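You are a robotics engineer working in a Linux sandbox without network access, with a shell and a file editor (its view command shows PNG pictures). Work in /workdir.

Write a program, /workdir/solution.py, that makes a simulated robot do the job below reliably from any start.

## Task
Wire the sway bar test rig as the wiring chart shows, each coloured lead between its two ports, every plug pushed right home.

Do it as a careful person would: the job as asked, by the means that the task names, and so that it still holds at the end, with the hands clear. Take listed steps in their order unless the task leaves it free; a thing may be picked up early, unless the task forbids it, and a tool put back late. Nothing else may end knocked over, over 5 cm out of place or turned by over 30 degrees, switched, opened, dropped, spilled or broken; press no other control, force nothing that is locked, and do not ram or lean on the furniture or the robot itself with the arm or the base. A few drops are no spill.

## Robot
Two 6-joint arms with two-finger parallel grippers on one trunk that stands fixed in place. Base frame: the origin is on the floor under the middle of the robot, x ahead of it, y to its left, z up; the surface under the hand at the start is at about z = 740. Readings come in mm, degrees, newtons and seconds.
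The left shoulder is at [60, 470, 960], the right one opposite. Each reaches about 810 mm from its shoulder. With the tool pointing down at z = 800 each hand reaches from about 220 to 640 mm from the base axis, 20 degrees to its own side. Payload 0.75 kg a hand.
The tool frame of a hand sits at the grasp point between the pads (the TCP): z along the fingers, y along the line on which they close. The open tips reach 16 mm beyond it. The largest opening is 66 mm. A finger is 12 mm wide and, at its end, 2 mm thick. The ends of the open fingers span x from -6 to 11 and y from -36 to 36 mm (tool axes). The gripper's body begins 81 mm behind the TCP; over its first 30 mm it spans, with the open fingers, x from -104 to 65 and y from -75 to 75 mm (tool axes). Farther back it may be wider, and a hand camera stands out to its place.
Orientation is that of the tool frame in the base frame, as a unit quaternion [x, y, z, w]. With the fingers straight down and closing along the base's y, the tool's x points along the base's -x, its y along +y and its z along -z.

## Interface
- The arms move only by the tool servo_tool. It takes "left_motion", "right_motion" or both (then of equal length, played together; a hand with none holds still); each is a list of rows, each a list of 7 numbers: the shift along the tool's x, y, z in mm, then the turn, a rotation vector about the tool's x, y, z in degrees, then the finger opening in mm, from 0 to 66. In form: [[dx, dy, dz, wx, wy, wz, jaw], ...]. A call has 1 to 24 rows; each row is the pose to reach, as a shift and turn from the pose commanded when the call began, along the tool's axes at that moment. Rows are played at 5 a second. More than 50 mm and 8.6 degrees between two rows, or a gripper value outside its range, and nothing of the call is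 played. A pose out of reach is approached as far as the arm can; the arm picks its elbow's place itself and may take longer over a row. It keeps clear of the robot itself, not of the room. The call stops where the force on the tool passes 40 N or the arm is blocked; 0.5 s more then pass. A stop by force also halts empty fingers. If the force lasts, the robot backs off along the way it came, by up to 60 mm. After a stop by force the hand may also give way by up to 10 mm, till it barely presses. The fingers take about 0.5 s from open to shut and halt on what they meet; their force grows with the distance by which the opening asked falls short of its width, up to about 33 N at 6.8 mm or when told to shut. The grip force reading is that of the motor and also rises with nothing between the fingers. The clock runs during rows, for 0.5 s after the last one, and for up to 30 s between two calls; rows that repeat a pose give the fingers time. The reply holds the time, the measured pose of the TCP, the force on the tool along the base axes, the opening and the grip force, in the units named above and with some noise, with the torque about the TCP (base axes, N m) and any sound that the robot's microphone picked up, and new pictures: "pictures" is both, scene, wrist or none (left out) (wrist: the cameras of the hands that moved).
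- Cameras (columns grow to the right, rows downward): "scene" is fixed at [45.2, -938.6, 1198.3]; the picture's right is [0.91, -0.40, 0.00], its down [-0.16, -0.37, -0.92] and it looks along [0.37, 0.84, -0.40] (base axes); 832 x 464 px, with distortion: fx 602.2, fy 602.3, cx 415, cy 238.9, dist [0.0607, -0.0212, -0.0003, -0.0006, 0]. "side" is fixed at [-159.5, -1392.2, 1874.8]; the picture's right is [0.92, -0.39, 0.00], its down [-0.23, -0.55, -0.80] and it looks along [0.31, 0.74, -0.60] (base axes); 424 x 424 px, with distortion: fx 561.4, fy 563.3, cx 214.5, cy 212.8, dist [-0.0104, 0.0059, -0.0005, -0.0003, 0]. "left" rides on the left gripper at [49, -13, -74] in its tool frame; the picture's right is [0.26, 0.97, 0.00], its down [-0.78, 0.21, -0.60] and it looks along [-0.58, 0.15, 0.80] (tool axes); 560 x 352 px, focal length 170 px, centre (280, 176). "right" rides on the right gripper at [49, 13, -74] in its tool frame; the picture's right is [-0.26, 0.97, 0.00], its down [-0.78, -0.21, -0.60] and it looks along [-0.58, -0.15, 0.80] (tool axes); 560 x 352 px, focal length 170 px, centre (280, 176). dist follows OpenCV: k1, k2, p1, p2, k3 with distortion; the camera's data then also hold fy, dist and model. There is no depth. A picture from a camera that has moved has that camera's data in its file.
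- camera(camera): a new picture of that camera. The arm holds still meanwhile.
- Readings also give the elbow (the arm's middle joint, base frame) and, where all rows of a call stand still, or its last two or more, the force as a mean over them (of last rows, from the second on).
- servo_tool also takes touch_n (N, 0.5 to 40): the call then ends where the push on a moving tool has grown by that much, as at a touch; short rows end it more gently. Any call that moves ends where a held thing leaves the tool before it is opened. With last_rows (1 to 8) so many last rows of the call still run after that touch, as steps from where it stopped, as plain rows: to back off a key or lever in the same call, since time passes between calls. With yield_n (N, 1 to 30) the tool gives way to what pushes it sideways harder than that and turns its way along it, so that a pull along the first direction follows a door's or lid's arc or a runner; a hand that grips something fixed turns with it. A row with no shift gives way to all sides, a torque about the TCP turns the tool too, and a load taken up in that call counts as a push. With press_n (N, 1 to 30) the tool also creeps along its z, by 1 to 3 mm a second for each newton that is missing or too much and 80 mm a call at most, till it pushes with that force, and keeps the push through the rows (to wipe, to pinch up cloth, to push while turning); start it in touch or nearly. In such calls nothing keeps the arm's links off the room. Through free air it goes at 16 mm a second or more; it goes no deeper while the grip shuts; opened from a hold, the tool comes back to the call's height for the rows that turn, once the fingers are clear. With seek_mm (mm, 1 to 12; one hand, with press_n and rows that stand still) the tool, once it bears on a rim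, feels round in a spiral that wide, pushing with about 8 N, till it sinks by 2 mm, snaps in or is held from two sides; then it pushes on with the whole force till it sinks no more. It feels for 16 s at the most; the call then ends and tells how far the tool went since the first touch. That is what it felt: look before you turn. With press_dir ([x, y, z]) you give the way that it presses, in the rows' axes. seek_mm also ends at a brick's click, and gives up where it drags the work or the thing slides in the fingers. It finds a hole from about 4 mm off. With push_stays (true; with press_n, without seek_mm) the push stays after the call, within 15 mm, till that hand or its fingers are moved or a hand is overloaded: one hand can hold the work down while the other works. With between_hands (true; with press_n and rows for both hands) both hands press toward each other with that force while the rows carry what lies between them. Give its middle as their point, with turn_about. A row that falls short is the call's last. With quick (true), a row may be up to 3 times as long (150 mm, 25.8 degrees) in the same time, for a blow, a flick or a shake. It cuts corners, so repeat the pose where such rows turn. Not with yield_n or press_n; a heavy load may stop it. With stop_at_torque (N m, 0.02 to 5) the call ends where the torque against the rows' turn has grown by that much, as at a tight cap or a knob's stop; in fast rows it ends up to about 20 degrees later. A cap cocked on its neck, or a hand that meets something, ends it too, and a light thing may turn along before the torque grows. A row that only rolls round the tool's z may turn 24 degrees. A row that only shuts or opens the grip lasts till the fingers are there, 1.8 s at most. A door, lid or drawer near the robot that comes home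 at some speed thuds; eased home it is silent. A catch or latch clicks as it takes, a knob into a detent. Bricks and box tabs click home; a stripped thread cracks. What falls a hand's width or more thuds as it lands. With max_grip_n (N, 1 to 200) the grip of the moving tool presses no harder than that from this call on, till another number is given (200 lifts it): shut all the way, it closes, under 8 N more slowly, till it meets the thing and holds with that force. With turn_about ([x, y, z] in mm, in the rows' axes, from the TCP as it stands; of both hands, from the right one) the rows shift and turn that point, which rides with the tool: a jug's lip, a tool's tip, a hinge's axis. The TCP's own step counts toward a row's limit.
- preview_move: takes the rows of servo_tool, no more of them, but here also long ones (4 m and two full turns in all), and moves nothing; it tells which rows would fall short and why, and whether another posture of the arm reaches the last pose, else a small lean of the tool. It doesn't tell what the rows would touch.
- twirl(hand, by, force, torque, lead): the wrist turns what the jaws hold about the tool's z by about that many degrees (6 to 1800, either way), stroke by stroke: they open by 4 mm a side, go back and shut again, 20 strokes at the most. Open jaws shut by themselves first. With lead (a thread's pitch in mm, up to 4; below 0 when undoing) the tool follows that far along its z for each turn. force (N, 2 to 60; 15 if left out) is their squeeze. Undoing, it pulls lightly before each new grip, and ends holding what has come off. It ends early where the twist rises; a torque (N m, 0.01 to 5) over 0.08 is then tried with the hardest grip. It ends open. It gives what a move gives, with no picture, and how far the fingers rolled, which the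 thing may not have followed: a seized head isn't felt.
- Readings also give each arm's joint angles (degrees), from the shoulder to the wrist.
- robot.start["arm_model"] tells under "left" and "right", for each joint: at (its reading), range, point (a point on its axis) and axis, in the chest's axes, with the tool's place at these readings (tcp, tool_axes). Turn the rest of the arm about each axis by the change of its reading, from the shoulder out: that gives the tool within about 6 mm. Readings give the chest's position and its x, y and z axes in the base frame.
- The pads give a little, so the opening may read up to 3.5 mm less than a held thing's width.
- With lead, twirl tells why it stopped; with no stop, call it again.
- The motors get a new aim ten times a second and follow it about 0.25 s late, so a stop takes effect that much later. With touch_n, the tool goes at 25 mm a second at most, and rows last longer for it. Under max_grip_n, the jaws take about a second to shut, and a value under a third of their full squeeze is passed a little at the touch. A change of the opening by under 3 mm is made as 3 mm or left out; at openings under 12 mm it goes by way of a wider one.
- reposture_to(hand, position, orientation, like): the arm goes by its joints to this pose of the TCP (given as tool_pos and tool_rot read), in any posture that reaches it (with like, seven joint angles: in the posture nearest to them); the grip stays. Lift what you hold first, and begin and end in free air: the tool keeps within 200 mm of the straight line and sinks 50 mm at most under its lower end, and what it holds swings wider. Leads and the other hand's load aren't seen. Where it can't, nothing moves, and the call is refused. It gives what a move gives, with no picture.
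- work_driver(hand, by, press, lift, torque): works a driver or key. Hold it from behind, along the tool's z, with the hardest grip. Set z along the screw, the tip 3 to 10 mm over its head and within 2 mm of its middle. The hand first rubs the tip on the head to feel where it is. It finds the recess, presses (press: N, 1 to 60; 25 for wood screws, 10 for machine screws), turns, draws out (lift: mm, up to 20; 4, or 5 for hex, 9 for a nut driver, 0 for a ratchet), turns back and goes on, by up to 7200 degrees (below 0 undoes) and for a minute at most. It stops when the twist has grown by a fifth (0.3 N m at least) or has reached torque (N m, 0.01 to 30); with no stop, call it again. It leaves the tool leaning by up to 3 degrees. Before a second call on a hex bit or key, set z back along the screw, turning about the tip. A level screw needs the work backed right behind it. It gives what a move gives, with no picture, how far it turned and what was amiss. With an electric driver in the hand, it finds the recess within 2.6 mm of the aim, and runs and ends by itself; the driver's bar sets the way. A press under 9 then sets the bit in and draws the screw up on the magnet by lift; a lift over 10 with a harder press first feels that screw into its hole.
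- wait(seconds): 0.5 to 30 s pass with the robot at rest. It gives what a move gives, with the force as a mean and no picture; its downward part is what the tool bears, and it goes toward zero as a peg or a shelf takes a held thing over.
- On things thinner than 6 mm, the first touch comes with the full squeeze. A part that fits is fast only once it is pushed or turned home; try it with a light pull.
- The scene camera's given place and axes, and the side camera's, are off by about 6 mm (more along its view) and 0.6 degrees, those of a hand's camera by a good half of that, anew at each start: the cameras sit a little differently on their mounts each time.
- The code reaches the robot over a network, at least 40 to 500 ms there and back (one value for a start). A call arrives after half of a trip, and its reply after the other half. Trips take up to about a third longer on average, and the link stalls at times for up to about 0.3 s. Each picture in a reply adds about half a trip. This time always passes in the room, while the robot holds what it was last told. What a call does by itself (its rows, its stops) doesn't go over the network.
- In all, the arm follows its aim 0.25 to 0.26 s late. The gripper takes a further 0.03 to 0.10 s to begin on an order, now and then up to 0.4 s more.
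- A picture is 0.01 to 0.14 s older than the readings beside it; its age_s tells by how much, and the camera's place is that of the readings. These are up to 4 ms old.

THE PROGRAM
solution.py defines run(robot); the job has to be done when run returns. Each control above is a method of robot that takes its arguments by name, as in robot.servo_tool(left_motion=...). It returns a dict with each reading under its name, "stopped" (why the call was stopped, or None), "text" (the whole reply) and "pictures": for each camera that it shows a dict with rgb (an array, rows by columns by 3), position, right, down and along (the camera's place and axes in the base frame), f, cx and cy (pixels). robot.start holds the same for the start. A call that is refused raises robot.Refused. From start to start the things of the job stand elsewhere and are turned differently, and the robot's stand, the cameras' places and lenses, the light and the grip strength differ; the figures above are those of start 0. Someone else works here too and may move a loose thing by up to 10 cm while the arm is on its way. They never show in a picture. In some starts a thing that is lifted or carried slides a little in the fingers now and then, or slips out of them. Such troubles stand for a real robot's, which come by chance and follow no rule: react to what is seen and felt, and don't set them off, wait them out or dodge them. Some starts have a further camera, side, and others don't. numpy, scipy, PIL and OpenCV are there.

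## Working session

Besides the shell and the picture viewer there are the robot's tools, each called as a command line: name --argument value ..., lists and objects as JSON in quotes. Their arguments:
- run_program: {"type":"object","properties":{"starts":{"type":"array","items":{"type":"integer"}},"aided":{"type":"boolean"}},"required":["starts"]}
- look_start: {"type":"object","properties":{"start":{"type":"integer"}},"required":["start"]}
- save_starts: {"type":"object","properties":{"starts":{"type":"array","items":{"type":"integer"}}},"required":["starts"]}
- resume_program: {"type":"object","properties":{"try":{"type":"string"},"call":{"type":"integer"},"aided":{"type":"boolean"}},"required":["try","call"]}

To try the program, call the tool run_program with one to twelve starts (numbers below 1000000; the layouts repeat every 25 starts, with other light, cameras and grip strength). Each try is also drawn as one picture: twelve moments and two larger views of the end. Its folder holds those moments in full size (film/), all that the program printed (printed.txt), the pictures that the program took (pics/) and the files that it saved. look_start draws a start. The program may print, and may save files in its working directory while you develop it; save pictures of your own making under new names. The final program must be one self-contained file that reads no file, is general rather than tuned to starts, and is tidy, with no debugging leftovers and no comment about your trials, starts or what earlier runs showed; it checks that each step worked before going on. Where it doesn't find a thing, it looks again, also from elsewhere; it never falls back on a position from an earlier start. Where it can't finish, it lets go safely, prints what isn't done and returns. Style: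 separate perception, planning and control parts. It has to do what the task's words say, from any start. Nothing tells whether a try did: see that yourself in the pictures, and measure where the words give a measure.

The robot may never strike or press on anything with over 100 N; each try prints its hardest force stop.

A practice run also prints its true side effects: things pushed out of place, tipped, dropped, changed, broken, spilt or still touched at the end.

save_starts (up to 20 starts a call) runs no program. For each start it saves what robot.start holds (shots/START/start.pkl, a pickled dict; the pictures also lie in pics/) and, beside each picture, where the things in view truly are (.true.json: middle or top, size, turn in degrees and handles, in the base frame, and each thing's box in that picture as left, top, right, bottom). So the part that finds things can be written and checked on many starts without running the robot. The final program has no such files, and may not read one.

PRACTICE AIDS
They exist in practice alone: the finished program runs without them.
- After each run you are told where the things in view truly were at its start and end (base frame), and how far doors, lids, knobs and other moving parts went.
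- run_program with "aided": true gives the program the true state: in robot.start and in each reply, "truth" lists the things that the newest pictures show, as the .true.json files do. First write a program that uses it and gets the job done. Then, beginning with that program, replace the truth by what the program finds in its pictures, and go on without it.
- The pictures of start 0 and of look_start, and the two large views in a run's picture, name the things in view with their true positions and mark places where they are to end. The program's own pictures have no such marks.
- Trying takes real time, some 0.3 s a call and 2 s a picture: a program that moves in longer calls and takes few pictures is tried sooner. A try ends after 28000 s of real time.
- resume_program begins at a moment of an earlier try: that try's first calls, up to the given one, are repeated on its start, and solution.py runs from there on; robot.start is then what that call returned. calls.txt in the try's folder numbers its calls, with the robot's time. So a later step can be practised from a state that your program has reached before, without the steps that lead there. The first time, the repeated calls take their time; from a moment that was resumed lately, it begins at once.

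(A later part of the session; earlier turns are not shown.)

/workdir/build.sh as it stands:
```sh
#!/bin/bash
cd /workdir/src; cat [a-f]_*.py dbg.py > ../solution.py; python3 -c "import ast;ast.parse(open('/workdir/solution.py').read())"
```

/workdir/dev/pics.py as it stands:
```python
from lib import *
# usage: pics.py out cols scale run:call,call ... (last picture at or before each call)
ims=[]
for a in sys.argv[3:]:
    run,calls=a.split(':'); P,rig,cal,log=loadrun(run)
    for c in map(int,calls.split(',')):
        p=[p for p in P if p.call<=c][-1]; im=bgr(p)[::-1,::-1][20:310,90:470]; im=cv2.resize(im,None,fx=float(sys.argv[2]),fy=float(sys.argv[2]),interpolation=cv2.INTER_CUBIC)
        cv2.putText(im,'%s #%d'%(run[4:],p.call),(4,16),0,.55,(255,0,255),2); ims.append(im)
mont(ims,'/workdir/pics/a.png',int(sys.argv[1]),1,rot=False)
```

```bash
cd /workdir; for r in 025_start77 026_start57 027_start61; do echo == $r; grep -vE "creep|lined|push|touch" runs/$r/dbg.txt | cut -c1-220; done
```

```text
== 025_start77
23 survey [('blue', [477.0, -412.0], -1, 0.99), ('blue', [475.0, -468.0], -2, 0.98), ('green', [513.0, -323.0], 12, 0.94), ('green', [425.0, -264.0], 15, 0.92), ('black', [465.0, -124.0], -37, 0.88), ('yellow', [357.0, 1
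26 MOVE left white [498.7  60.8] None DRAW 4.19
28   cord [388.2   8.8 755.3] [   3. -151.   -0.]
31   cord aside 0.00 0.98
35   down err [-0.7  0.5 -1.5] 1.63
36   gap 2.30
44   seated 8 white 13.99 0.91 261.13
47   seated 2 red 13.32 0.88 175.08
49   seated 0 red 15.21 0.93 244.45
70 survey [('green', [425.0, -264.0], 15, 0.99), ('blue', [476.0, -412.0], -2, 0.97), ('blue', [475.0, -469.0], -3, 0.95), ('green', [514.0, -324.0], 9, 0.92), ('white', [425.0, -21.0], 79, 0.89), ('yellow', [357.0, 196.
72 MOVE right white [424.3 -20.8] 3 None 0.69
74   plug [422.9 -21.8 746.6] 79.28 moved [-1.3  1.2] 0.94 grip [-4.   1.4] 26 0.00 
78   down err [ 1.5  0.3 -0.8] 0.29
79   gap 12.90
105   seated 3 white 13.56 0.87 191.76
107 MOVE right black [ 445.4 -153.4] 4 None 1.36
109   plug [ 445.4 -153.2  746.6] -30.39 moved [-0.   0.2] 0.89 grip [-4.   1.4] 26 0.13 
113   down err [-0.3 -1.9  0. ] 0.09
114   gap 12.90
137   seated 4 black 15.61 0.69 29.54
139 MOVE right black [ 440.2 -182. ] 7 None 1.14
141   plug [ 439.8 -181.3  746.6] -30.40 moved [-0.7  0.4] 0.90 grip [2.  5.4] 20 0.83 
145   down err [ 1.  -0.2  1. ] -1.25
146   gap 12.90
173   seated 7 black 16.89 0.84 236.51
176 MOVE left yellow [357.3 195.6] 1 None 1.87
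178   plug [355.8 195.3 746.6] 12.70 moved [-1.5  0. ] 0.94 grip [-4.   1.4] 26 0.00 
182   down err [-0.9  0.9 -0.1] 0.44
183   gap 12.90
202   seated 1 yellow 13.70 0.92 288.70
== 026_start57
23 survey [('green', [487.0, -277.0], 16, 0.88), ('white', [408.0, -81.0], -73, 0.85), ('blue', [483.0, -452.0], 15, 0.84)]
26 MOVE right green [ 487.5 -277.4] 5 None 0.02
28   plug [ 485.9 -277.6  747.4] 17.15 moved [-1.6  0.3] 0.95 grip [-4.   1.4] 26 0.00 
32   down err [-0.2 -0.  -0.1] 0.14
33   gap 12.80
58   seated 5 green 14.99 0.91 178.91
60 MOVE right blue [ 482.6 -451.6] 9 None 0.02
62   plug [ 481.8 -451.6  747.4] 15.66 moved [-0.8  0.2] 0.96 grip [-4.   1.4] 26 0.00 
66   down err [ 0.3  0.7 -0.3] 0.19
67   gap 12.80
85   seated 9 blue 15.27 0.94 270.81
87 MOVE right white [408.4 -80.2] None DRAW 4.13
89   cord [389.8  74.7 756. ] [-20.4  69.5  -0. ]
92   cord aside 2.00 0.98
96   down err [ 0.7 -0.7 -1.9] 1.76
97   gap 2.90
105   seated 1 yellow 14.10 0.93 260.53
107   seated 3 white 11.33 0.74 96.76
109   seated 4 black 14.84 0.78 157.50
112   seated 5 green 14.79 0.91 167.30
114   seated 6 yellow 14.03 0.92 278.71
116   seated 7 black 16.68 0.86 226.91
118   seated 10 green 15.09 0.94 257.99
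120 MOVE right white [400.4 -11.8] None DRAW 4.12
122   cord [385.   41.6 756. ] [-8.1 78.6 -0. ]
125   cord aside -2.00 0.97
129   down err [-0.3  0.7 -1.7] 1.76
130   gap 2.00
138   seated 1 yellow 14.33 0.93 286.85
140   seated 3 white 11.62 0.76 99.40
142   seated 4 black 14.91 0.77 158.13
145   seated 6 yellow 14.40 0.92 284.20
147   seated 7 black 17.34 0.86 218.65
149 MOVE right white [353.7  25.1] 8 None 0.42
152   plug [353.6  24.4 747.4] -103.46 moved [0.7 0.1] 0.96 grip [-10.   0.] 26 0.30 
156   down err [ 1.  -0.3  0. ] -0.01
157   gap 12.80
180   seated 8 white 10.92 0.94 343.42
== 027_start61
23 survey [('red', [331.0, 133.0], 92, 0.92), ('yellow', [506.0, 166.0], 12, 0.91), ('white', [439.0, -109.0], 137, 0.81)]
26 MOVE right white [ 443.5 -113.3] None DRAW 4.52
28   cord [412.3 -82.7 754.4] [-47.8  46.9  -0. ]
30   cord aside 0.00 0.97
34   down err [-0.3  1.3 -1.4] 1.40
35   gap 2.20
43   seated 10 green 15.06 0.94 271.87
45   seated 8 white 13.15 0.91 299.00
47   seated 7 black 16.13 0.83 232.55
49   seated 5 green 14.30 0.90 167.56
51   seated 4 black 15.28 0.69 31.38
54   seated 1 yellow 2.26 0.63 496.60
57 MOVE right white [431.5 -85.1] None DRAW 4.14
59   cord [396.4 -49.8 754.4] [-46.9  56.   -0. ]
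61   cord aside 0.00 0.98
65   down err [-1.   0.8 -3.8] 3.93
66   gap 1.90
74   seated 10 green 15.18 0.93 264.72
76   seated 8 white 12.89 0.91 298.45
78   seated 7 black 16.77 0.84 228.36
80   seated 5 green 14.58 0.91 164.61
82   seated 4 black 14.94 0.70 34.80
85   seated 1 yellow 2.10 0.64 499.71
87 MOVE left white [410.6  25. ] 3 None 0.40
89   plug [411.   25.4 745.7] 15.27 moved [0.4 0.2] 0.98 grip [-4.   1.4] 26 0.01 
93   down err [-0.6 -1.5 -1.6] 1.72
94   gap 12.80
121   seated 3 white 10.03 0.73 100.46
123 MOVE left yellow [512.8 166.5] None DRAW 4.60
125   cord [435.4 147.4 754.4] [-100.   -24.7   -0. ]
127   cord aside 0.00 0.99
131   down err [-0.4  1.  -2.2] 2.26
132   gap 2.90
140   seated 1 yellow 14.52 0.92 297.57
142   seated 2 red 13.96 0.89 185.81
144 MOVE left yellow [426.  192.6] None LAYOUT right 2.58
148   plug [425.9 192.3 745.7] 31.60 moved [-0.2 -0.2] 0.94 grip [-4.   1.4] 26 0.00 
152   down err [ 0.2  0.9 -1.2] 1.01
153   gap 12.80
153   spot [392.7 -60.  746.7] -45.00
```

```bash
cd /workdir; ./build.sh; cp -r src dev/src_v4
```

```text
(no output)
```

run_program --starts '[100,102,103,104,105,106,107,108,109,110,111,126]'

```text
start 100: the program ran to its end; ended at 993 s after 530 calls; force stops 0; side effects: none; picture: runs/028_start100/film.png
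truly, at the start (base frame, mm): red test lead middle [307.0, 10.0, 743.0]; red plug middle [414.0, 90.0, 747.0], turned -65.0 degrees; red plug middle [437.0, 38.0, 747.0], turned -65.0 degrees; yellow test lead middle [324.0, 208.0, 743.0]; yellow plug middle [450.0, 249.0, 747.0], turned -84.0 degrees; yellow plug middle [456.0, 193.0, 747.0], turned -84.0 degrees; black test lead middle [353.0, -103.0, 744.0]; black plug middle [489.0, -122.0, 747.0], turned -109.0 degrees; black plug middle [460.0, -171.0, 747.0], turned -108.0 degrees; white test lead middle [291.0, -89.0, 744.0]; white plug middle [405.0, -30.0, 747.0], turned -72.0 degrees; white plug middle [426.0, -79.0, 747.0], turned -83.0 degrees; blue test lead middle [406.0, -517.0, 743.0]; blue plug middle [511.0, -435.0, 747.0], turned -64.0 degrees; blue plug middle [535.0, -486.0, 747.0], turned -64.0 degrees; green test lead middle [364.0, -349.0, 743.0]
truly, at the end (base frame, mm): red test lead middle [402.0, 139.0, 756.0]; red plug middle [528.0, 200.0, 776.0], turned -90.0 degrees; red plug middle [528.0, 75.0, 776.0], turned -90.0 degrees; yellow test lead middle [436.0, -3.0, 767.0]; yellow plug middle [528.0, 155.0, 776.0], turned -89.0 degrees; yellow plug middle [528.0, -140.0, 776.0], turned -114.0 degrees; black test lead middle [406.0, -98.0, 755.0]; black plug middle [528.0, -15.0, 776.0], turned -90.0 degrees; black plug middle [528.0, -185.0, 776.0], turned -90.0 degrees; white test lead middle [418.0, -98.0, 757.0]; white plug middle [528.0, 30.0, 776.0], turned -90.0 degrees; white plug middle [528.0, -230.0, 776.0], turned -90.0 degrees; blue test lead middle [402.0, -335.0, 757.0]; blue plug middle [528.0, -275.0, 776.0], turned -90.0 degrees; blue plug middle [528.0, -400.0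, 776.0], turned -90.0 degrees; green test lead middle [427.0, -201.0, 762.0]
All six leads are wired as the chart shows, and all twelve plugs have snapped home.
calls 531 clock 992.6 real 1182 setbacks 0

start 102: the program ran to its end; ended at 1275 s after 633 calls; force stops 1, the hardest at 61 N; side effects: none; picture: runs/028_start102/film.png
truly, at the start (base frame, mm): red test lead middle [320.0, 57.0, 744.0]; red plug middle [443.0, 119.0, 747.0], turned -74.0 degrees; red plug middle [447.0, 66.0, 747.0], turned -73.0 degrees; yellow test lead middle [333.0, 138.0, 743.0]; yellow plug middle [434.0, 223.0, 747.0], turned -61.0 degrees; yellow plug middle [462.0, 175.0, 747.0], turned -61.0 degrees; black test lead middle [345.0, -65.0, 744.0]; black plug middle [464.0, -121.0, 747.0], turned -127.0 degrees; black plug middle [432.0, -166.0, 747.0], turned -128.0 degrees; white test lead middle [295.0, -9.0, 744.0]; white plug middle [417.0, 11.0, 747.0], turned -94.0 degrees; white plug middle [431.0, -22.0, 747.0], turned -88.0 degrees; blue test lead middle [347.0, -435.0, 743.0]; blue plug middle [477.0, -410.0, 747.0], turned -91.0 degrees; blue plug middle [476.0, -466.0, 747.0], turned -91.0 degrees; green test lead middle [384.0, -318.0, 743.0]
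truly, at the end (base frame, mm): red test lead middle [402.0, 132.0, 757.0]; red plug middle [528.0, 200.0, 776.0], turned -90.0 degrees; red plug middle [528.0, 75.0, 776.0], turned -90.0 degrees; yellow test lead middle [449.0, -6.0, 769.0]; yellow plug middle [528.0, 155.0, 776.0], turned -89.0 degrees; yellow plug middle [528.0, -140.0, 776.0], turned -90.0 degrees; black test lead middle [406.0, -99.0, 754.0]; black plug middle [528.0, -15.0, 776.0], turned -90.0 degrees; black plug middle [528.0, -185.0, 776.0], turned -90.0 degrees; white test lead middle [419.0, -97.0, 756.0]; white plug middle [528.0, 30.0, 776.0], turned -90.0 degrees; white plug middle [528.0, -230.0, 776.0], turned -90.0 degrees; blue test lead middle [402.0, -335.0, 757.0]; blue plug middle [528.0, -275.0, 776.0], turned -90.0 degrees; blue plug middle [528.0, -400.0, 776.0], turned -90.0 degrees; green test lead middle [427.0, -209.0, 758.0]
All six leads are wired as the chart shows, and all twelve plugs have snapped home.
calls 634 clock 1275.3 real 1555 setbacks 2

start 103: the program ran to its end; ended at 997 s after 507 calls; force stops 0; side effects: none; picture: runs/028_start103/film.png
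truly, at the start (base frame, mm): red test lead middle [360.0, 6.0, 743.0]; red plug middle [465.0, 86.0, 747.0], turned -65.0 degrees; red plug middle [489.0, 36.0, 747.0], turned -65.0 degrees; yellow test lead middle [368.0, 304.0, 743.0]; yellow plug middle [501.0, 293.0, 747.0], turned -107.0 degrees; yellow plug middle [484.0, 239.0, 747.0], turned -107.0 degrees; black test lead middle [359.0, -123.0, 744.0]; black plug middle [487.0, -160.0, 747.0], turned -118.0 degrees; black plug middle [459.0, -209.0, 747.0], turned -118.0 degrees; white test lead middle [331.0, -90.0, 743.0]; white plug middle [452.0, -38.0, 747.0], turned -78.0 degrees; white plug middle [464.0, -90.0, 747.0], turned -80.0 degrees; blue test lead middle [371.0, -357.0, 744.0]; blue plug middle [494.0, -408.0, 747.0], turned -121.0 degrees; blue plug middle [462.0, -454.0, 747.0], turned -127.0 degrees; green test lead middle [365.0, -371.0, 745.0]
truly, at the end (base frame, mm): red test lead middle [417.0, 94.0, 760.0]; red plug middle [528.0, 200.0, 776.0], turned -90.0 degrees; red plug middle [528.0, 75.0, 776.0], turned -90.0 degrees; yellow test lead middle [444.0, 10.0, 764.0]; yellow plug middle [528.0, -140.0, 776.0], turned -91.0 degrees; yellow plug middle [528.0, 155.0, 776.0], turned -89.0 degrees; black test lead middle [405.0, -97.0, 756.0]; black plug middle [528.0, -15.0, 776.0], turned -90.0 degrees; black plug middle [528.0, -185.0, 776.0], turned -90.0 degrees; white test lead middle [419.0, -98.0, 756.0]; white plug middle [528.0, 30.0, 776.0], turned -89.0 degrees; white plug middle [528.0, -230.0, 776.0], turned -90.0 degrees; blue test lead middle [414.0, -301.0, 756.0]; blue plug middle [528.0, -275.0, 776.0], turned -90.0 degrees; blue plug middle [528.0, -400.0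, 776.0], turned -90.0 degrees; green test lead middle [432.0, -204.0, 759.0]
All six leads are wired as the chart shows, and all twelve plugs have snapped home.
calls 508 clock 997.2 real 1248 setbacks 0

start 104: the program ran to its end; ended at 995 s after 523 calls; force stops 0; side effects: none; picture: runs/028_start104/film.png
truly, at the start (base frame, mm): red test lead middle [287.0, 100.0, 743.0]; red plug middle [424.0, 114.0, 747.0], turned -94.0 degrees; red plug middle [409.0, 71.0, 747.0], turned -89.0 degrees; yellow test lead middle [282.0, 197.0, 743.0]; yellow plug middle [408.0, 238.0, 747.0], turned -84.0 degrees; yellow plug middle [414.0, 182.0, 747.0], turned -84.0 degrees; black test lead middle [347.0, -104.0, 743.0]; black plug middle [477.0, -132.0, 747.0], turned -114.0 degrees; black plug middle [454.0, -183.0, 747.0], turned -114.0 degrees; white test lead middle [296.0, 22.0, 743.0]; white plug middle [426.0, -4.0, 747.0], turned -112.0 degrees; white plug middle [405.0, -52.0, 747.0], turned -116.0 degrees; blue test lead middle [318.0, -409.0, 743.0]; blue plug middle [449.0, -388.0, 747.0], turned -93.0 degrees; blue plug middle [446.0, -444.0, 747.0], turned -93.0 degrees; green test lead middle [305.0, -286.0, 743.0]
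truly, at the end (base frame, mm): red test lead middle [402.0, 138.0, 756.0]; red plug middle [528.0, 200.0, 776.0], turned -90.0 degrees; red plug middle [528.0, 75.0, 776.0], turned -90.0 degrees; yellow test lead middle [425.0, 2.0, 761.0]; yellow plug middle [528.0, 155.0, 776.0], turned -89.0 degrees; yellow plug middle [528.0, -140.0, 776.0], turned -90.0 degrees; black test lead middle [406.0, -101.0, 754.0]; black plug middle [528.0, -15.0, 776.0], turned -90.0 degrees; black plug middle [528.0, -185.0, 776.0], turned -90.0 degrees; white test lead middle [418.0, -100.0, 758.0]; white plug middle [528.0, 30.0, 776.0], turned -90.0 degrees; white plug middle [528.0, -230.0, 776.0], turned -90.0 degrees; blue test lead middle [402.0, -334.0, 757.0]; blue plug middle [528.0, -275.0, 776.0], turned -90.0 degrees; blue plug middle [528.0, -400.0, 776.0], turned -90.0 degrees; green test lead middle [426.0, -207.0, 760.0]
All six leads are wired as the chart shows, and all twelve plugs have snapped home.
calls 524 clock 995.0 real 1174 setbacks 0

start 105: the program ran to its end; ended at 1086 s after 602 calls; force stops 0; side effects: none; picture: runs/028_start105/film.png
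truly, at the start (base frame, mm): red test lead middle [291.0, 151.0, 744.0]; red plug middle [426.0, 123.0, 747.0], turned -112.0 degrees; red plug middle [394.0, 75.0, 747.0], turned -112.0 degrees; yellow test lead middle [268.0, 132.0, 744.0]; yellow plug middle [371.0, 224.0, 747.0], turned -57.0 degrees; yellow plug middle [391.0, 168.0, 747.0], turned -60.0 degrees; black test lead middle [335.0, -92.0, 743.0]; black plug middle [457.0, -144.0, 747.0], turned -121.0 degrees; black plug middle [425.0, -190.0, 747.0], turned -127.0 degrees; white test lead middle [282.0, -17.0, 744.0]; white plug middle [416.0, 2.0, 747.0], turned -97.0 degrees; white plug middle [406.0, -61.0, 747.0], turned -93.0 degrees; blue test lead middle [269.0, -368.0, 743.0]; blue plug middle [402.0, -385.0, 747.0], turned -112.0 degrees; blue plug middle [381.0, -436.0, 747.0], turned -112.0 degrees; green test lead middle [295.0, -275.0, 743.0]
truly, at the end (base frame, mm): red test lead middle [401.0, 137.0, 758.0]; red plug middle [528.0, 200.0, 776.0], turned -90.0 degrees; red plug middle [528.0, 75.0, 776.0], turned -90.0 degrees; yellow test lead middle [466.0, -10.0, 762.0]; yellow plug middle [528.0, 155.0, 776.0], turned -89.0 degrees; yellow plug middle [528.0, -140.0, 776.0], turned -90.0 degrees; black test lead middle [407.0, -100.0, 753.0]; black plug middle [528.0, -15.0, 776.0], turned -90.0 degrees; black plug middle [528.0, -185.0, 776.0], turned -90.0 degrees; white test lead middle [450.0, -110.0, 765.0]; white plug middle [528.0, 30.0, 776.0], turned -90.0 degrees; white plug middle [528.0, -230.0, 776.0], turned -90.0 degrees; blue test lead middle [402.0, -336.0, 758.0]; blue plug middle [528.0, -275.0, 776.0], turned -90.0 degrees; blue plug middle [528.0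, -400.0, 776.0], turned -90.0 degrees; green test lead middle [427.0, -207.0, 759.0]
All six leads are wired as the chart shows, and all twelve plugs have snapped home.
calls 603 clock 1086.0 real 1354 setbacks 1

start 106: the program ran to its end; ended at 1240 s after 675 calls; force stops 2, the hardest at 52 N; side effects: none; picture: runs/028_start106/film.png
truly, at the start (base frame, mm): red test lead middle [321.0, 58.0, 744.0]; red plug middle [451.0, 92.0, 747.0], turned -87.0 degrees; red plug middle [450.0, 36.0, 747.0], turned -90.0 degrees; yellow test lead middle [321.0, 234.0, 743.0]; yellow plug middle [451.0, 206.0, 747.0], turned -114.0 degrees; yellow plug middle [428.0, 155.0, 747.0], turned -114.0 degrees; black test lead middle [333.0, -218.0, 743.0]; black plug middle [449.0, -153.0, 747.0], turned -73.0 degrees; black plug middle [466.0, -207.0, 747.0], turned -73.0 degrees; white test lead middle [299.0, -9.0, 744.0]; white plug middle [424.0, -3.0, 747.0], turned -101.0 degrees; white plug middle [429.0, -54.0, 747.0], turned -98.0 degrees; blue test lead middle [328.0, -510.0, 743.0]; blue plug middle [420.0, -415.0, 747.0], turned -56.0 degrees; blue plug middle [451.0, -461.0, 747.0], turned -56.0 degrees; green test lead middle [367.0, -353.0, 743.0]
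truly, at the end (base frame, mm): red test lead middle [402.0, 134.0, 756.0]; red plug middle [528.0, 200.0, 776.0], turned -90.0 degrees; red plug middle [528.0, 75.0, 776.0], turned -90.0 degrees; yellow test lead middle [448.0, 8.0, 767.0]; yellow plug middle [528.0, -140.0, 776.0], turned -91.0 degrees; yellow plug middle [528.0, 155.0, 776.0], turned -89.0 degrees; black test lead middle [406.0, -97.0, 755.0]; black plug middle [528.0, -15.0, 776.0], turned -90.0 degrees; black plug middle [528.0, -185.0, 776.0], turned -90.0 degrees; white test lead middle [418.0, -98.0, 757.0]; white plug middle [528.0, 30.0, 776.0], turned -90.0 degrees; white plug middle [528.0, -230.0, 776.0], turned -90.0 degrees; blue test lead middle [402.0, -335.0, 757.0]; blue plug middle [528.0, -275.0, 776.0], turned -90.0 degrees; blue plug middle [528.0, -400.0, 776.0], turned -90.0 degrees; green test lead middle [427.0, -207.0, 760.0]
All six leads are wired as the chart shows, and all twelve plugs have snapped home.
calls 676 clock 1240.2 real 1440 setbacks 1

start 107: the program ran to its end; ended at 1167 s after 575 calls; force stops 0; side effects: none; picture: runs/028_start107/film.png
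truly, at the start (base frame, mm): red test lead middle [364.0, 108.0, 743.0]; red plug middle [495.0, 131.0, 747.0], turned -92.0 degrees; red plug middle [493.0, 75.0, 747.0], turned -92.0 degrees; yellow test lead middle [369.0, 245.0, 743.0]; yellow plug middle [496.0, 284.0, 747.0], turned -85.0 degrees; yellow plug middle [501.0, 229.0, 747.0], turned -85.0 degrees; black test lead middle [319.0, -170.0, 758.0]; black plug middle [449.0, -164.0, 747.0], turned -175.0 degrees; black plug middle [438.0, -221.0, 747.0], turned -63.0 degrees; white test lead middle [329.0, -106.0, 743.0]; white plug middle [443.0, -41.0, 747.0], turned -74.0 degrees; white plug middle [462.0, -94.0, 747.0], turned -76.0 degrees; blue test lead middle [351.0, -456.0, 743.0]; blue plug middle [467.0, -393.0, 747.0], turned -74.0 degrees; blue plug middle [483.0, -447.0, 747.0], turned -74.0 degrees; green test lead middle [373.0, -343.0, 743.0]
truly, at the end (base frame, mm): red test lead middle [402.0, 134.0, 756.0]; red plug middle [528.0, 200.0, 776.0], turned -90.0 degrees; red plug middle [528.0, 75.0, 776.0], turned -90.0 degrees; yellow test lead middle [425.0, 5.0, 761.0]; yellow plug middle [528.0, 155.0, 776.0], turned -89.0 degrees; yellow plug middle [528.0, -140.0, 776.0], turned -90.0 degrees; black test lead middle [406.0, -98.0, 755.0]; black plug middle [528.0, -15.0, 776.0], turned -90.0 degrees; black plug middle [528.0, -185.0, 776.0], turned -90.0 degrees; white test lead middle [418.0, -99.0, 757.0]; white plug middle [528.0, 30.0, 776.0], turned -90.0 degrees; white plug middle [528.0, -230.0, 776.0], turned -90.0 degrees; blue test lead middle [402.0, -334.0, 757.0]; blue plug middle [528.0, -275.0, 776.0], turned -90.0 degrees; blue plug middle [528.0, -400.0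, 776.0], turned -90.0 degrees; green test lead middle [426.0, -207.0, 759.0]
All six leads are wired as the chart shows, and all twelve plugs have snapped home.
calls 576 clock 1166.6 real 1298 setbacks 0

start 108: the program ran to its end; ended at 1365 s after 712 calls; force stops 0; side effects: none; picture: runs/028_start108/film.png
truly, at the start (base frame, mm): red test lead middle [378.0, 170.0, 744.0]; red plug middle [506.0, 127.0, 747.0], turned -121.0 degrees; red plug middle [469.0, 75.0, 747.0], turned -120.0 degrees; yellow test lead middle [359.0, 188.0, 744.0]; yellow plug middle [470.0, 256.0, 747.0], turned -76.0 degrees; yellow plug middle [494.0, 203.0, 747.0], turned -70.0 degrees; black test lead middle [339.0, -185.0, 743.0]; black plug middle [448.0, -109.0, 747.0], turned -67.0 degrees; black plug middle [470.0, -161.0, 747.0], turned -67.0 degrees; white test lead middle [339.0, -52.0, 743.0]; white plug middle [452.0, 17.0, 747.0], turned -71.0 degrees; white plug middle [470.0, -36.0, 747.0], turned -71.0 degrees; blue test lead middle [270.0, -432.0, 744.0]; blue plug middle [382.0, -364.0, 747.0], turned -75.0 degrees; blue plug middle [408.0, -434.0, 747.0], turned -80.0 degrees; green test lead middle [344.0, -382.0, 743.0]
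truly, at the end (base frame, mm): red test lead middle [403.0, 142.0, 754.0]; red plug middle [528.0, 200.0, 776.0], turned -90.0 degrees; red plug middle [528.0, 75.0, 776.0], turned -90.0 degrees; yellow test lead middle [445.0, 6.0, 768.0]; yellow plug middle [528.0, 155.0, 776.0], turned -89.0 degrees; yellow plug middle [528.0, -140.0, 776.0], turned -91.0 degrees; black test lead middle [406.0, -99.0, 753.0]; black plug middle [528.0, -15.0, 776.0], turned -90.0 degrees; black plug middle [528.0, -185.0, 776.0], turned -90.0 degrees; white test lead middle [418.0, -99.0, 757.0]; white plug middle [528.0, 30.0, 776.0], turned -90.0 degrees; white plug middle [528.0, -230.0, 776.0], turned -90.0 degrees; blue test lead middle [413.0, -334.0, 758.0]; blue plug middle [528.0, -400.0, 776.0], turned -90.0 degrees; blue plug middle [528.0, -275.0, 776.0], turned -90.0 degrees; green test lead middle [427.0, -207.0, 759.0]
All six leads are wired as the chart shows, and all twelve plugs have snapped home.
calls 713 clock 1364.7 real 1788 setbacks 4

start 109: the program ran to its end; ended at 1164 s after 628 calls; force stops 1, the hardest at 42 N; side effects: none; picture: runs/028_start109/film.png
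truly, at the start (base frame, mm): red test lead middle [376.0, 113.0, 743.0]; red plug middle [505.0, 83.0, 747.0], turned -115.0 degrees; red plug middle [481.0, 32.0, 747.0], turned -117.0 degrees; yellow test lead middle [320.0, 209.0, 743.0]; yellow plug middle [461.0, 188.0, 747.0], turned -107.0 degrees; yellow plug middle [428.0, 168.0, 747.0], turned -92.0 degrees; black test lead middle [371.0, -179.0, 743.0]; black plug middle [501.0, -153.0, 747.0], turned -91.0 degrees; black plug middle [500.0, -209.0, 747.0], turned -91.0 degrees; white test lead middle [372.0, -18.0, 743.0]; white plug middle [505.0, -26.0, 747.0], turned -105.0 degrees; white plug middle [490.0, -80.0, 747.0], turned -105.0 degrees; blue test lead middle [336.0, -452.0, 744.0]; blue plug middle [463.0, -411.0, 747.0], turned -83.0 degrees; blue plug middle [467.0, -467.0, 747.0], turned -87.0 degrees; green test lead middle [329.0, -372.0, 743.0]
truly, at the end (base frame, mm): red test lead middle [401.0, 140.0, 757.0]; red plug middle [528.0, 200.0, 776.0], turned -90.0 degrees; red plug middle [528.0, 75.0, 776.0], turned -90.0 degrees; yellow test lead middle [453.0, 7.0, 768.0]; yellow plug middle [528.0, -140.0, 776.0], turned -90.0 degrees; yellow plug middle [528.0, 155.0, 776.0], turned -89.0 degrees; black test lead middle [406.0, -97.0, 756.0]; black plug middle [528.0, -15.0, 776.0], turned -90.0 degrees; black plug middle [528.0, -185.0, 776.0], turned -90.0 degrees; white test lead middle [418.0, -100.0, 758.0]; white plug middle [528.0, 30.0, 776.0], turned -90.0 degrees; white plug middle [528.0, -230.0, 776.0], turned -90.0 degrees; blue test lead middle [402.0, -335.0, 757.0]; blue plug middle [528.0, -275.0, 776.0], turned -90.0 degrees; blue plug middle [528.0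, -400.0, 776.0], turned -90.0 degrees; green test lead middle [426.0, -207.0, 759.0]
All six leads are wired as the chart shows, and all twelve plugs have snapped home.
calls 629 clock 1163.8 real 1375 setbacks 1

start 110: the program ran to its end; ended at 1091 s after 520 calls; force stops 0; side effects: none; picture: runs/028_start110/film.png
truly, at the start (base frame, mm): red test lead middle [322.0, 40.0, 743.0]; red plug middle [432.0, 114.0, 747.0], turned -68.0 degrees; red plug middle [453.0, 62.0, 747.0], turned -68.0 degrees; yellow test lead middle [314.0, 291.0, 743.0]; yellow plug middle [443.0, 260.0, 747.0], turned -116.0 degrees; yellow plug middle [419.0, 210.0, 747.0], turned -116.0 degrees; black test lead middle [290.0, -113.0, 743.0]; black plug middle [420.0, -136.0, 747.0], turned -115.0 degrees; black plug middle [398.0, -190.0, 747.0], turned -111.0 degrees; white test lead middle [383.0, -139.0, 744.0]; white plug middle [497.0, -71.0, 747.0], turned -72.0 degrees; white plug middle [513.0, -124.0, 747.0], turned -71.0 degrees; blue test lead middle [375.0, -529.0, 743.0]; blue plug middle [466.0, -431.0, 747.0], turned -55.0 degrees; blue plug middle [498.0, -477.0, 747.0], turned -55.0 degrees; green test lead middle [359.0, -293.0, 743.0]
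truly, at the end (base frame, mm): red test lead middle [401.0, 137.0, 757.0]; red plug middle [528.0, 200.0, 776.0], turned -90.0 degrees; red plug middle [528.0, 75.0, 776.0], turned -90.0 degrees; yellow test lead middle [438.0, 9.0, 766.0]; yellow plug middle [528.0, -140.0, 776.0], turned -90.0 degrees; yellow plug middle [528.0, 155.0, 776.0], turned -90.0 degrees; black test lead middle [406.0, -97.0, 756.0]; black plug middle [528.0, -15.0, 776.0], turned -90.0 degrees; black plug middle [528.0, -185.0, 776.0], turned -90.0 degrees; white test lead middle [418.0, -99.0, 757.0]; white plug middle [528.0, 30.0, 776.0], turned -90.0 degrees; white plug middle [528.0, -230.0, 776.0], turned -90.0 degrees; blue test lead middle [402.0, -335.0, 757.0]; blue plug middle [528.0, -275.0, 776.0], turned -90.0 degrees; blue plug middle [528.0, -400.0, 776.0], turned -90.0 degrees; green test lead middle [426.0, -206.0, 760.0]
All six leads are wired as the chart shows, and all twelve plugs have snapped home.
calls 521 clock 1090.6 real 1280 setbacks 0

start 111: the program ran to its end; ended at 1079 s after 573 calls; force stops 0; side effects: none; picture: runs/028_start111/film.png
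truly, at the start (base frame, mm): red test lead middle [378.0, 42.0, 744.0]; red plug middle [502.0, 81.0, 747.0], turned -87.0 degrees; red plug middle [505.0, 25.0, 747.0], turned -87.0 degrees; yellow test lead middle [298.0, 105.0, 743.0]; yellow plug middle [428.0, 131.0, 747.0], turned -90.0 degrees; yellow plug middle [428.0, 75.0, 747.0], turned -90.0 degrees; black test lead middle [324.0, -92.0, 743.0]; black plug middle [446.0, -144.0, 747.0], turned -125.0 degrees; black plug middle [414.0, -190.0, 747.0], turned -125.0 degrees; white test lead middle [284.0, 20.0, 743.0]; white plug middle [417.0, 19.0, 747.0], turned -102.0 degrees; white plug middle [405.0, -36.0, 747.0], turned -102.0 degrees; blue test lead middle [403.0, -484.0, 743.0]; blue plug middle [508.0, -403.0, 747.0], turned -65.0 degrees; blue plug middle [532.0, -453.0, 747.0], turned -65.0 degrees; green test lead middle [310.0, -310.0, 743.0]
truly, at the end (base frame, mm): red test lead middle [426.0, 93.0, 756.0]; red plug middle [528.0, 200.0, 776.0], turned -90.0 degrees; red plug middle [528.0, 75.0, 776.0], turned -90.0 degrees; yellow test lead middle [460.0, 2.0, 768.0]; yellow plug middle [528.0, 155.0, 776.0], turned -89.0 degrees; yellow plug middle [528.0, -140.0, 776.0], turned -90.0 degrees; black test lead middle [406.0, -100.0, 754.0]; black plug middle [528.0, -15.0, 776.0], turned -90.0 degrees; black plug middle [528.0, -185.0, 776.0], turned -90.0 degrees; white test lead middle [455.0, -108.0, 770.0]; white plug middle [528.0, 30.0, 776.0], turned -90.0 degrees; white plug middle [528.0, -230.0, 776.0], turned -90.0 degrees; blue test lead middle [402.0, -335.0, 757.0]; blue plug middle [528.0, -275.0, 776.0], turned -90.0 degrees; blue plug middle [528.0, -400.0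, 776.0], turned -90.0 degrees; green test lead middle [427.0, -207.0, 757.0]
All six leads are wired as the chart shows, and all twelve plugs have snapped home.
calls 574 clock 1079.2 real 1423 setbacks 0

start 126: the program ran to its end; ended at 1151 s after 655 calls; force stops 0; side effects: none; picture: runs/028_start126/film.png
truly, at the start (base frame, mm): red test lead middle [291.0, 69.0, 743.0]; red plug middle [419.0, 103.0, 747.0], turned -87.0 degrees; red plug middle [422.0, 47.0, 747.0], turned -87.0 degrees; yellow test lead middle [395.0, 266.0, 743.0]; yellow plug middle [525.0, 294.0, 747.0], turned -90.0 degrees; yellow plug middle [525.0, 237.0, 747.0], turned -90.0 degrees; black test lead middle [354.0, -187.0, 743.0]; black plug middle [485.0, -164.0, 747.0], turned -92.0 degrees; black plug middle [483.0, -220.0, 747.0], turned -93.0 degrees; white test lead middle [292.0, -99.0, 743.0]; white plug middle [404.0, -28.0, 747.0], turned -70.0 degrees; white plug middle [423.0, -81.0, 747.0], turned -70.0 degrees; blue test lead middle [308.0, -380.0, 743.0]; blue plug middle [441.0, -385.0, 747.0], turned -104.0 degrees; blue plug middle [427.0, -439.0, 747.0], turned -104.0 degrees; green test lead middle [377.0, -309.0, 743.0]
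truly, at the end (base frame, mm): red test lead middle [401.0, 136.0, 757.0]; red plug middle [528.0, 200.0, 776.0], turned -90.0 degrees; red plug middle [528.0, 75.0, 776.0], turned -90.0 degrees; yellow test lead middle [463.0, 7.0, 770.0]; yellow plug middle [528.0, 155.0, 776.0], turned -89.0 degrees; yellow plug middle [528.0, -140.0, 776.0], turned -54.0 degrees; black test lead middle [406.0, -100.0, 754.0]; black plug middle [528.0, -15.0, 776.0], turned -90.0 degrees; black plug middle [528.0, -185.0, 776.0], turned -90.0 degrees; white test lead middle [452.0, -112.0, 768.0]; white plug middle [528.0, 30.0, 776.0], turned -90.0 degrees; white plug middle [528.0, -230.0, 776.0], turned -90.0 degrees; blue test lead middle [402.0, -334.0, 757.0]; blue plug middle [528.0, -275.0, 776.0], turned -90.0 degrees; blue plug middle [528.0, -400.0, 776.0], turned -90.0 degrees; green test lead middle [426.0, -206.0, 759.0]
All six leads are wired as the chart shows, and all twelve plugs have snapped home.
calls 656 clock 1151.0 real 1583 setbacks 0
```

```bash
cd /workdir; for r in 102 105 106 108 109; do echo == $r; grep -B7 -A3 -E "SETBACK|STOP" runs/028_start$r/dbg.txt | grep -vE "creep|lined" | cut -c1-150; done
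```

```text
== 102
79   gap 12.80
79   spot [351.  253.4 747.8] 0.00
90 MOVE left yellow [424.6 216.2] None LAYOUT left 0.08
94   plug [423.8 215.8 746.8] 19.11 moved [-0.9 -0.1] 0.94 grip [-4.   1.4] 26 0.00 
98   down err [-0.1  0.1 -0. ] 0.06
99   gap 12.80
99   spot [311.  320.  747.8] 0.00
102 STOP stopped in row 1 (left hand): the force on the tool passed its limit at 61 N (the readings are from after the stop); the commanded pose is no
102 SETBACK the arm met something
103 SNAG [306.4 316.6 772. ] 20
112 MOVE left red [445.6 118.1] 0 None 0.66
114   plug [445.  117.2 746.8] 15.13 moved [-0.8 -0.7] 0.95 grip [-4.   1.4] 26 0.00 
--
507   push 5 [ 8.6 -6.5 -8.8] 
507   TROUBLE the plug has turned in the fingers [ 8.6 -6.5 -8.8]
508   push -6 [-5.4  9.4 -9.1] 
510 SETBACK the plug has turned in the fingers
511 SNAG [ 486.5 -131.9  776.7] 20
520 MOVE right yellow [369.5 -65.7] 6 None 0.73
522   plug [369.9 -69.3 746.8] -54.90 moved [ 3.4 -1.5] 0.84 grip [2.  1.4] 20 0.58 
== 105
266   push 5 [ 8.2 -0.7  1.1] 
267   push 10 [11.4 -0.2  0.3] 
268   push 12 [15.5 -0.7  0.3] SNAP
269   push 14 [16.3 -0.2 -0.7] SNAP
275   seated 4 black 15.32 0.75 42.83
277 MOVE right black [ 423.3 -194.1] 7 None 0.42
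279 SETBACK the black plug does not show from close by
284 MOVE right black [ 426.1 -196.3] 7 None 1.97
286   plug [ 426.1 -196.3  747.8] -38.88 moved [0. 0.] 0.86 grip [-10.    1.4] 26 1.18 
290   down err [-1.5 -1.5 -0.1] 0.62
== 106
436   push 5 [8.3 1.1 0.8] 
437   push 10 [13.9  1.2 -1.4] 
438   push 12 [16.1  1.2 -2.4] 
439   push 14 [17.5  1.1 -2.9] 
440 STOP stopped in row 4 (right hand): the force on the tool passed its limit at 41 N (the readings are from after the stop); the commanded pose is n
440   push 14 [15.8  0.8 -4.1] 
441   TROUBLE the plug did not go in [15.8  0.8 -4.1]
442   push -6 [15.5  0.2 -2.4] 
--
595   push 8 [6.9 0.5 2.3] 
596   push 10 [11.8  0.2  3.3] 
597   push 12 [16.4  0.5  3. ] SNAP
598   push 14 [17.7  0.5  1.5] SNAP
604   seated 9 blue 14.71 0.93 248.46
606 MOVE right blue [ 464.1 -460.5] 11 None 0.03
608   plug [ 463.9 -460.4  746.5] -30.93 moved [-0.2 -0. ] 0.95 grip [-4.   1.4] 26 0.08 
612 STOP stopped in row 1 (right hand): the force on the tool passed its limit at 52 N (the readings are from after the stop); the commanded pose is n
612 SETBACK the arm met something
617 MOVE right blue [ 463.6 -464.9] 11 None 1.70
619   plug [ 463.6 -465.1  746.5] -37.71 moved [ 0.2 -0.1] 0.95 grip [-10.    1.4] 26 1.24 
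623   down err [-1.1 -1.   1. ] -0.59
== 108
366   push 5 [ 8.7 -6.8 -5.1] 
366   TROUBLE the plug has turned in the fingers [ 8.7 -6.8 -5.1]
367   push -6 [-6.7  8.8 -9.3] 
369 SETBACK the plug has turned in the fingers
370 SNAG [ 483.  -132.5  772.3] 20
379 MOVE right yellow [384.8 -66.4] 6 None 0.74
381   plug [387.4 -71.6 749.1] -31.72 moved [ 5.8 -0.9] 0.75 grip [2.  1.4] 20 0.54 
--
396   push 5 [ 11.6 -11.   -5. ] 
396   TROUBLE the plug has turned in the fingers [ 11.6 -11.   -5. ]
397   push -6 [-3.2  7.5 -4.7] 
399 SETBACK the plug has turned in the fingers
400 SNAG [ 484.6 -132.9  775.6] 20
409 MOVE right yellow [379.7 -71.6] 6 None 0.73
411   plug [382.5 -75.1 749.1] -32.44 moved [ 4.5 -0.2] 0.81 grip [5.  1.4] 26 0.50 
--
426   push 5 [10.3 -9.6 -5.8] 
426   TROUBLE the plug has turned in the fingers [10.3 -9.6 -5.8]
427   push -6 [-2.1  7.5 -5.5] 
429 SETBACK the plug has turned in the fingers
430 SNAG [ 490.5 -132.9  775.7] 20
439 MOVE right yellow [378.5 -73.1] 6 None 0.71
441   plug [380.  -75.3 749.1] -29.09 moved [ 2.5 -0.6] 0.79 grip [5.  1.4] 26 0.57 
--
464   push 5 [ 7.3 -5.8 -6. ] 
465   push 8 [ 7.3 -1.4 -9.1] 
466   push 10 [14.6 -7.7 -7.5] 
466   TROUBLE the plug has turned in the fingers [14.6 -7.7 -7.5]
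467   push -6 [-0.3  8.1 -8.2] 
469 SETBACK the plug has turned in the fingers
470 SNAG [ 490.9 -134.6  773.8] 20
479 MOVE right yellow [368.1 -63.1] 6 None 0.64
481   plug [371.1 -65.  749.1] -24.08 moved [ 3.5 -0.1] 0.76 grip [-10.    1.4] 26 0.44 
== 109
287   push 8 [ 7.4 -0.8 -1.2] 
288   push 10 [11.8 -0.8 -0. ] 
289   push 12 [16.4 -0.9  0.4] SNAP
290   push 14 [17.2 -0.9 -0.8] SNAP
296   seated 4 black 14.97 0.67 41.47
298 MOVE right black [ 370.4 -257.8] 7 None 0.27
300   plug [ 370.1 -257.5  745.9] -66.87 moved [-0.3 -0.1] 0.83 grip [-4.   1.4] 26 0.00 
304 STOP stopped in row 1 (right hand): the force on the tool passed its limit at 42 N (the readings are from after the stop); the commanded pose is n
304 SETBACK the arm met something
309   seated 8 white 12.54 0.91 290.09
311   seated 3 white 11.99 0.86 210.40
313 MOVE right black [ 370.  -258.2] 7 None 1.93
```

```bash
cd /workdir; awk '$1>=325 && $1<=530' runs/028_start108/dbg.txt | grep -vE "lined" | cut -c1-130 | head -90; cd dev; python3 pics.py 4 1.0 028_start108:349,351,379,381,409,411,479,481 028_start102:488,492,520,522
```

```text
327   down err [-1.3 -0.1 -0.7] 1.09
328   gap 13.00
328   spot [400.8 -90.  750.1] -45.00
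341 MOVE right yellow [393.1 -66.3] 6 None 0.45
343   plug [394.8 -68.6 749.1] -36.44 moved [2.9 0. ] 0.82 grip [2.  1.4] 26 0.19 
347   down err [ 0.4 -0.8  0.4] -0.52
348   gap 18.50
349   touch 0 0
362   creep -3 [-2.  -0.2 -1. ]
363   creep -1 [-2.3 -1.6 -2.7]
364   creep 1 [ 0.8  0.7 -1. ]
365   creep 3 [ 3.8  0.2 -0.6]
366   push 5 [ 8.7 -6.8 -5.1] 
366   TROUBLE the plug has turned in the fingers [ 8.7 -6.8 -5.1]
367   push -6 [-6.7  8.8 -9.3] 
369 SETBACK the plug has turned in the fingers
370 SNAG [ 483.  -132.5  772.3] 20
379 MOVE right yellow [384.8 -66.4] 6 None 0.74
381   plug [387.4 -71.6 749.1] -31.72 moved [ 5.8 -0.9] 0.75 grip [2.  1.4] 20 0.54 
385   down err [-0.8 -1.8  1. ] -0.64
386   gap 17.60
387   touch 0 0
392   creep -3 [-3.4 -0.4 -0.5]
393   creep -1 [-0.5 -0.8 -0.5]
394   creep 1 [0.8 0.5 0. ]
395   creep 3 [ 3.3 -1.9 -0.1]
396   push 5 [ 11.6 -11.   -5. ] 
396   TROUBLE the plug has turned in the fingers [ 11.6 -11.   -5. ]
397   push -6 [-3.2  7.5 -4.7] 
399 SETBACK the plug has turned in the fingers
400 SNAG [ 484.6 -132.9  775.6] 20
409 MOVE right yellow [379.7 -71.6] 6 None 0.73
411   plug [382.5 -75.1 749.1] -32.44 moved [ 4.5 -0.2] 0.81 grip [5.  1.4] 26 0.50 
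415   down err [-2.3 -0.2  0.6] 0.25
416   gap 18.40
417   touch 0 0
422   creep -3 [-2.2  0.   0.7]
423   creep -1 [-0.6  0.4  0.2]
424   creep 1 [ 2.5 -2.1  0. ]
425   creep 3 [ 3.9  0.1 -0.3]
426   push 5 [10.3 -9.6 -5.8] 
426   TROUBLE the plug has turned in the fingers [10.3 -9.6 -5.8]
427   push -6 [-2.1  7.5 -5.5] 
429 SETBACK the plug has turned in the fingers
430 SNAG [ 490.5 -132.9  775.7] 20
439 MOVE right yellow [378.5 -73.1] 6 None 0.71
441   plug [380.  -75.3 749.1] -29.09 moved [ 2.5 -0.6] 0.79 grip [5.  1.4] 26 0.57 
445   down err [-1.6  1.6  0.1] 0.44
446   gap 18.40
447   touch 0 0
460   creep -3 [-2.9 -0.5 -0.2]
461   creep -1 [-0.7  0.2 -0.5]
462   creep 1 [ 1.1  0.3 -0.9]
463   creep 3 [ 3.7  0.3 -0.4]
464   push 5 [ 7.3 -5.8 -6. ] 
465   push 8 [ 7.3 -1.4 -9.1] 
466   push 10 [14.6 -7.7 -7.5] 
466   TROUBLE the plug has turned in the fingers [14.6 -7.7 -7.5]
467   push -6 [-0.3  8.1 -8.2] 
469 SETBACK the plug has turned in the fingers
470 SNAG [ 490.9 -134.6  773.8] 20
479 MOVE right yellow [368.1 -63.1] 6 None 0.64
481   plug [371.1 -65.  749.1] -24.08 moved [ 3.5 -0.1] 0.76 grip [-10.    1.4] 26 0.44 
485   down err [ 0.3 -1.3  0.3] -0.41
486   gap 16.90
487   touch 0 0
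492   creep -3 [-2.9  1.1 -0.2]
493   creep -1 [-1.1  0.5  0.7]
494   creep 1 [ 0.8  1.1 -0.4]
495   creep 3 [ 2.7  1.4 -0.4]
496   push 5 [ 7.5 -2.5 -2.9] 
497   push 8 [10.4 -0.6 -7.5] 
498   push 10 [ 12.4  -0.8 -10.4] 
499   push 12 [ 16.7  -0.9 -12.6] 
500   push 14 [ 18.1  -0.9 -13.3] 
501   push 14 [ 19.3  -1.1 -13.3] 
502   push 16 [ 19.8  -0.7 -13.3] 
503   push 18 [ 20.3  -0.8 -13.6] 
504   push 20 [ 22.9  -0.7 -13.3] SNAP
505   push 22 [ 24.4  -0.5 -13.6] SNAP
511   seated 6 yellow 14.34 0.91 280.29
513 MOVE right blue [ 385.  -363.9] None LAYOUT right 0.03
517   plug [ 383.7 -363.8  749.1] 14.82 moved [-1.2  0.4] 0.96 grip [-4.   0.3] 26 0.01 
521   down err [-2.   1.4 -0.4] 0.69
522   gap 12.80
522   spot [ 360.8 -493.9  752.1] 0.00
```

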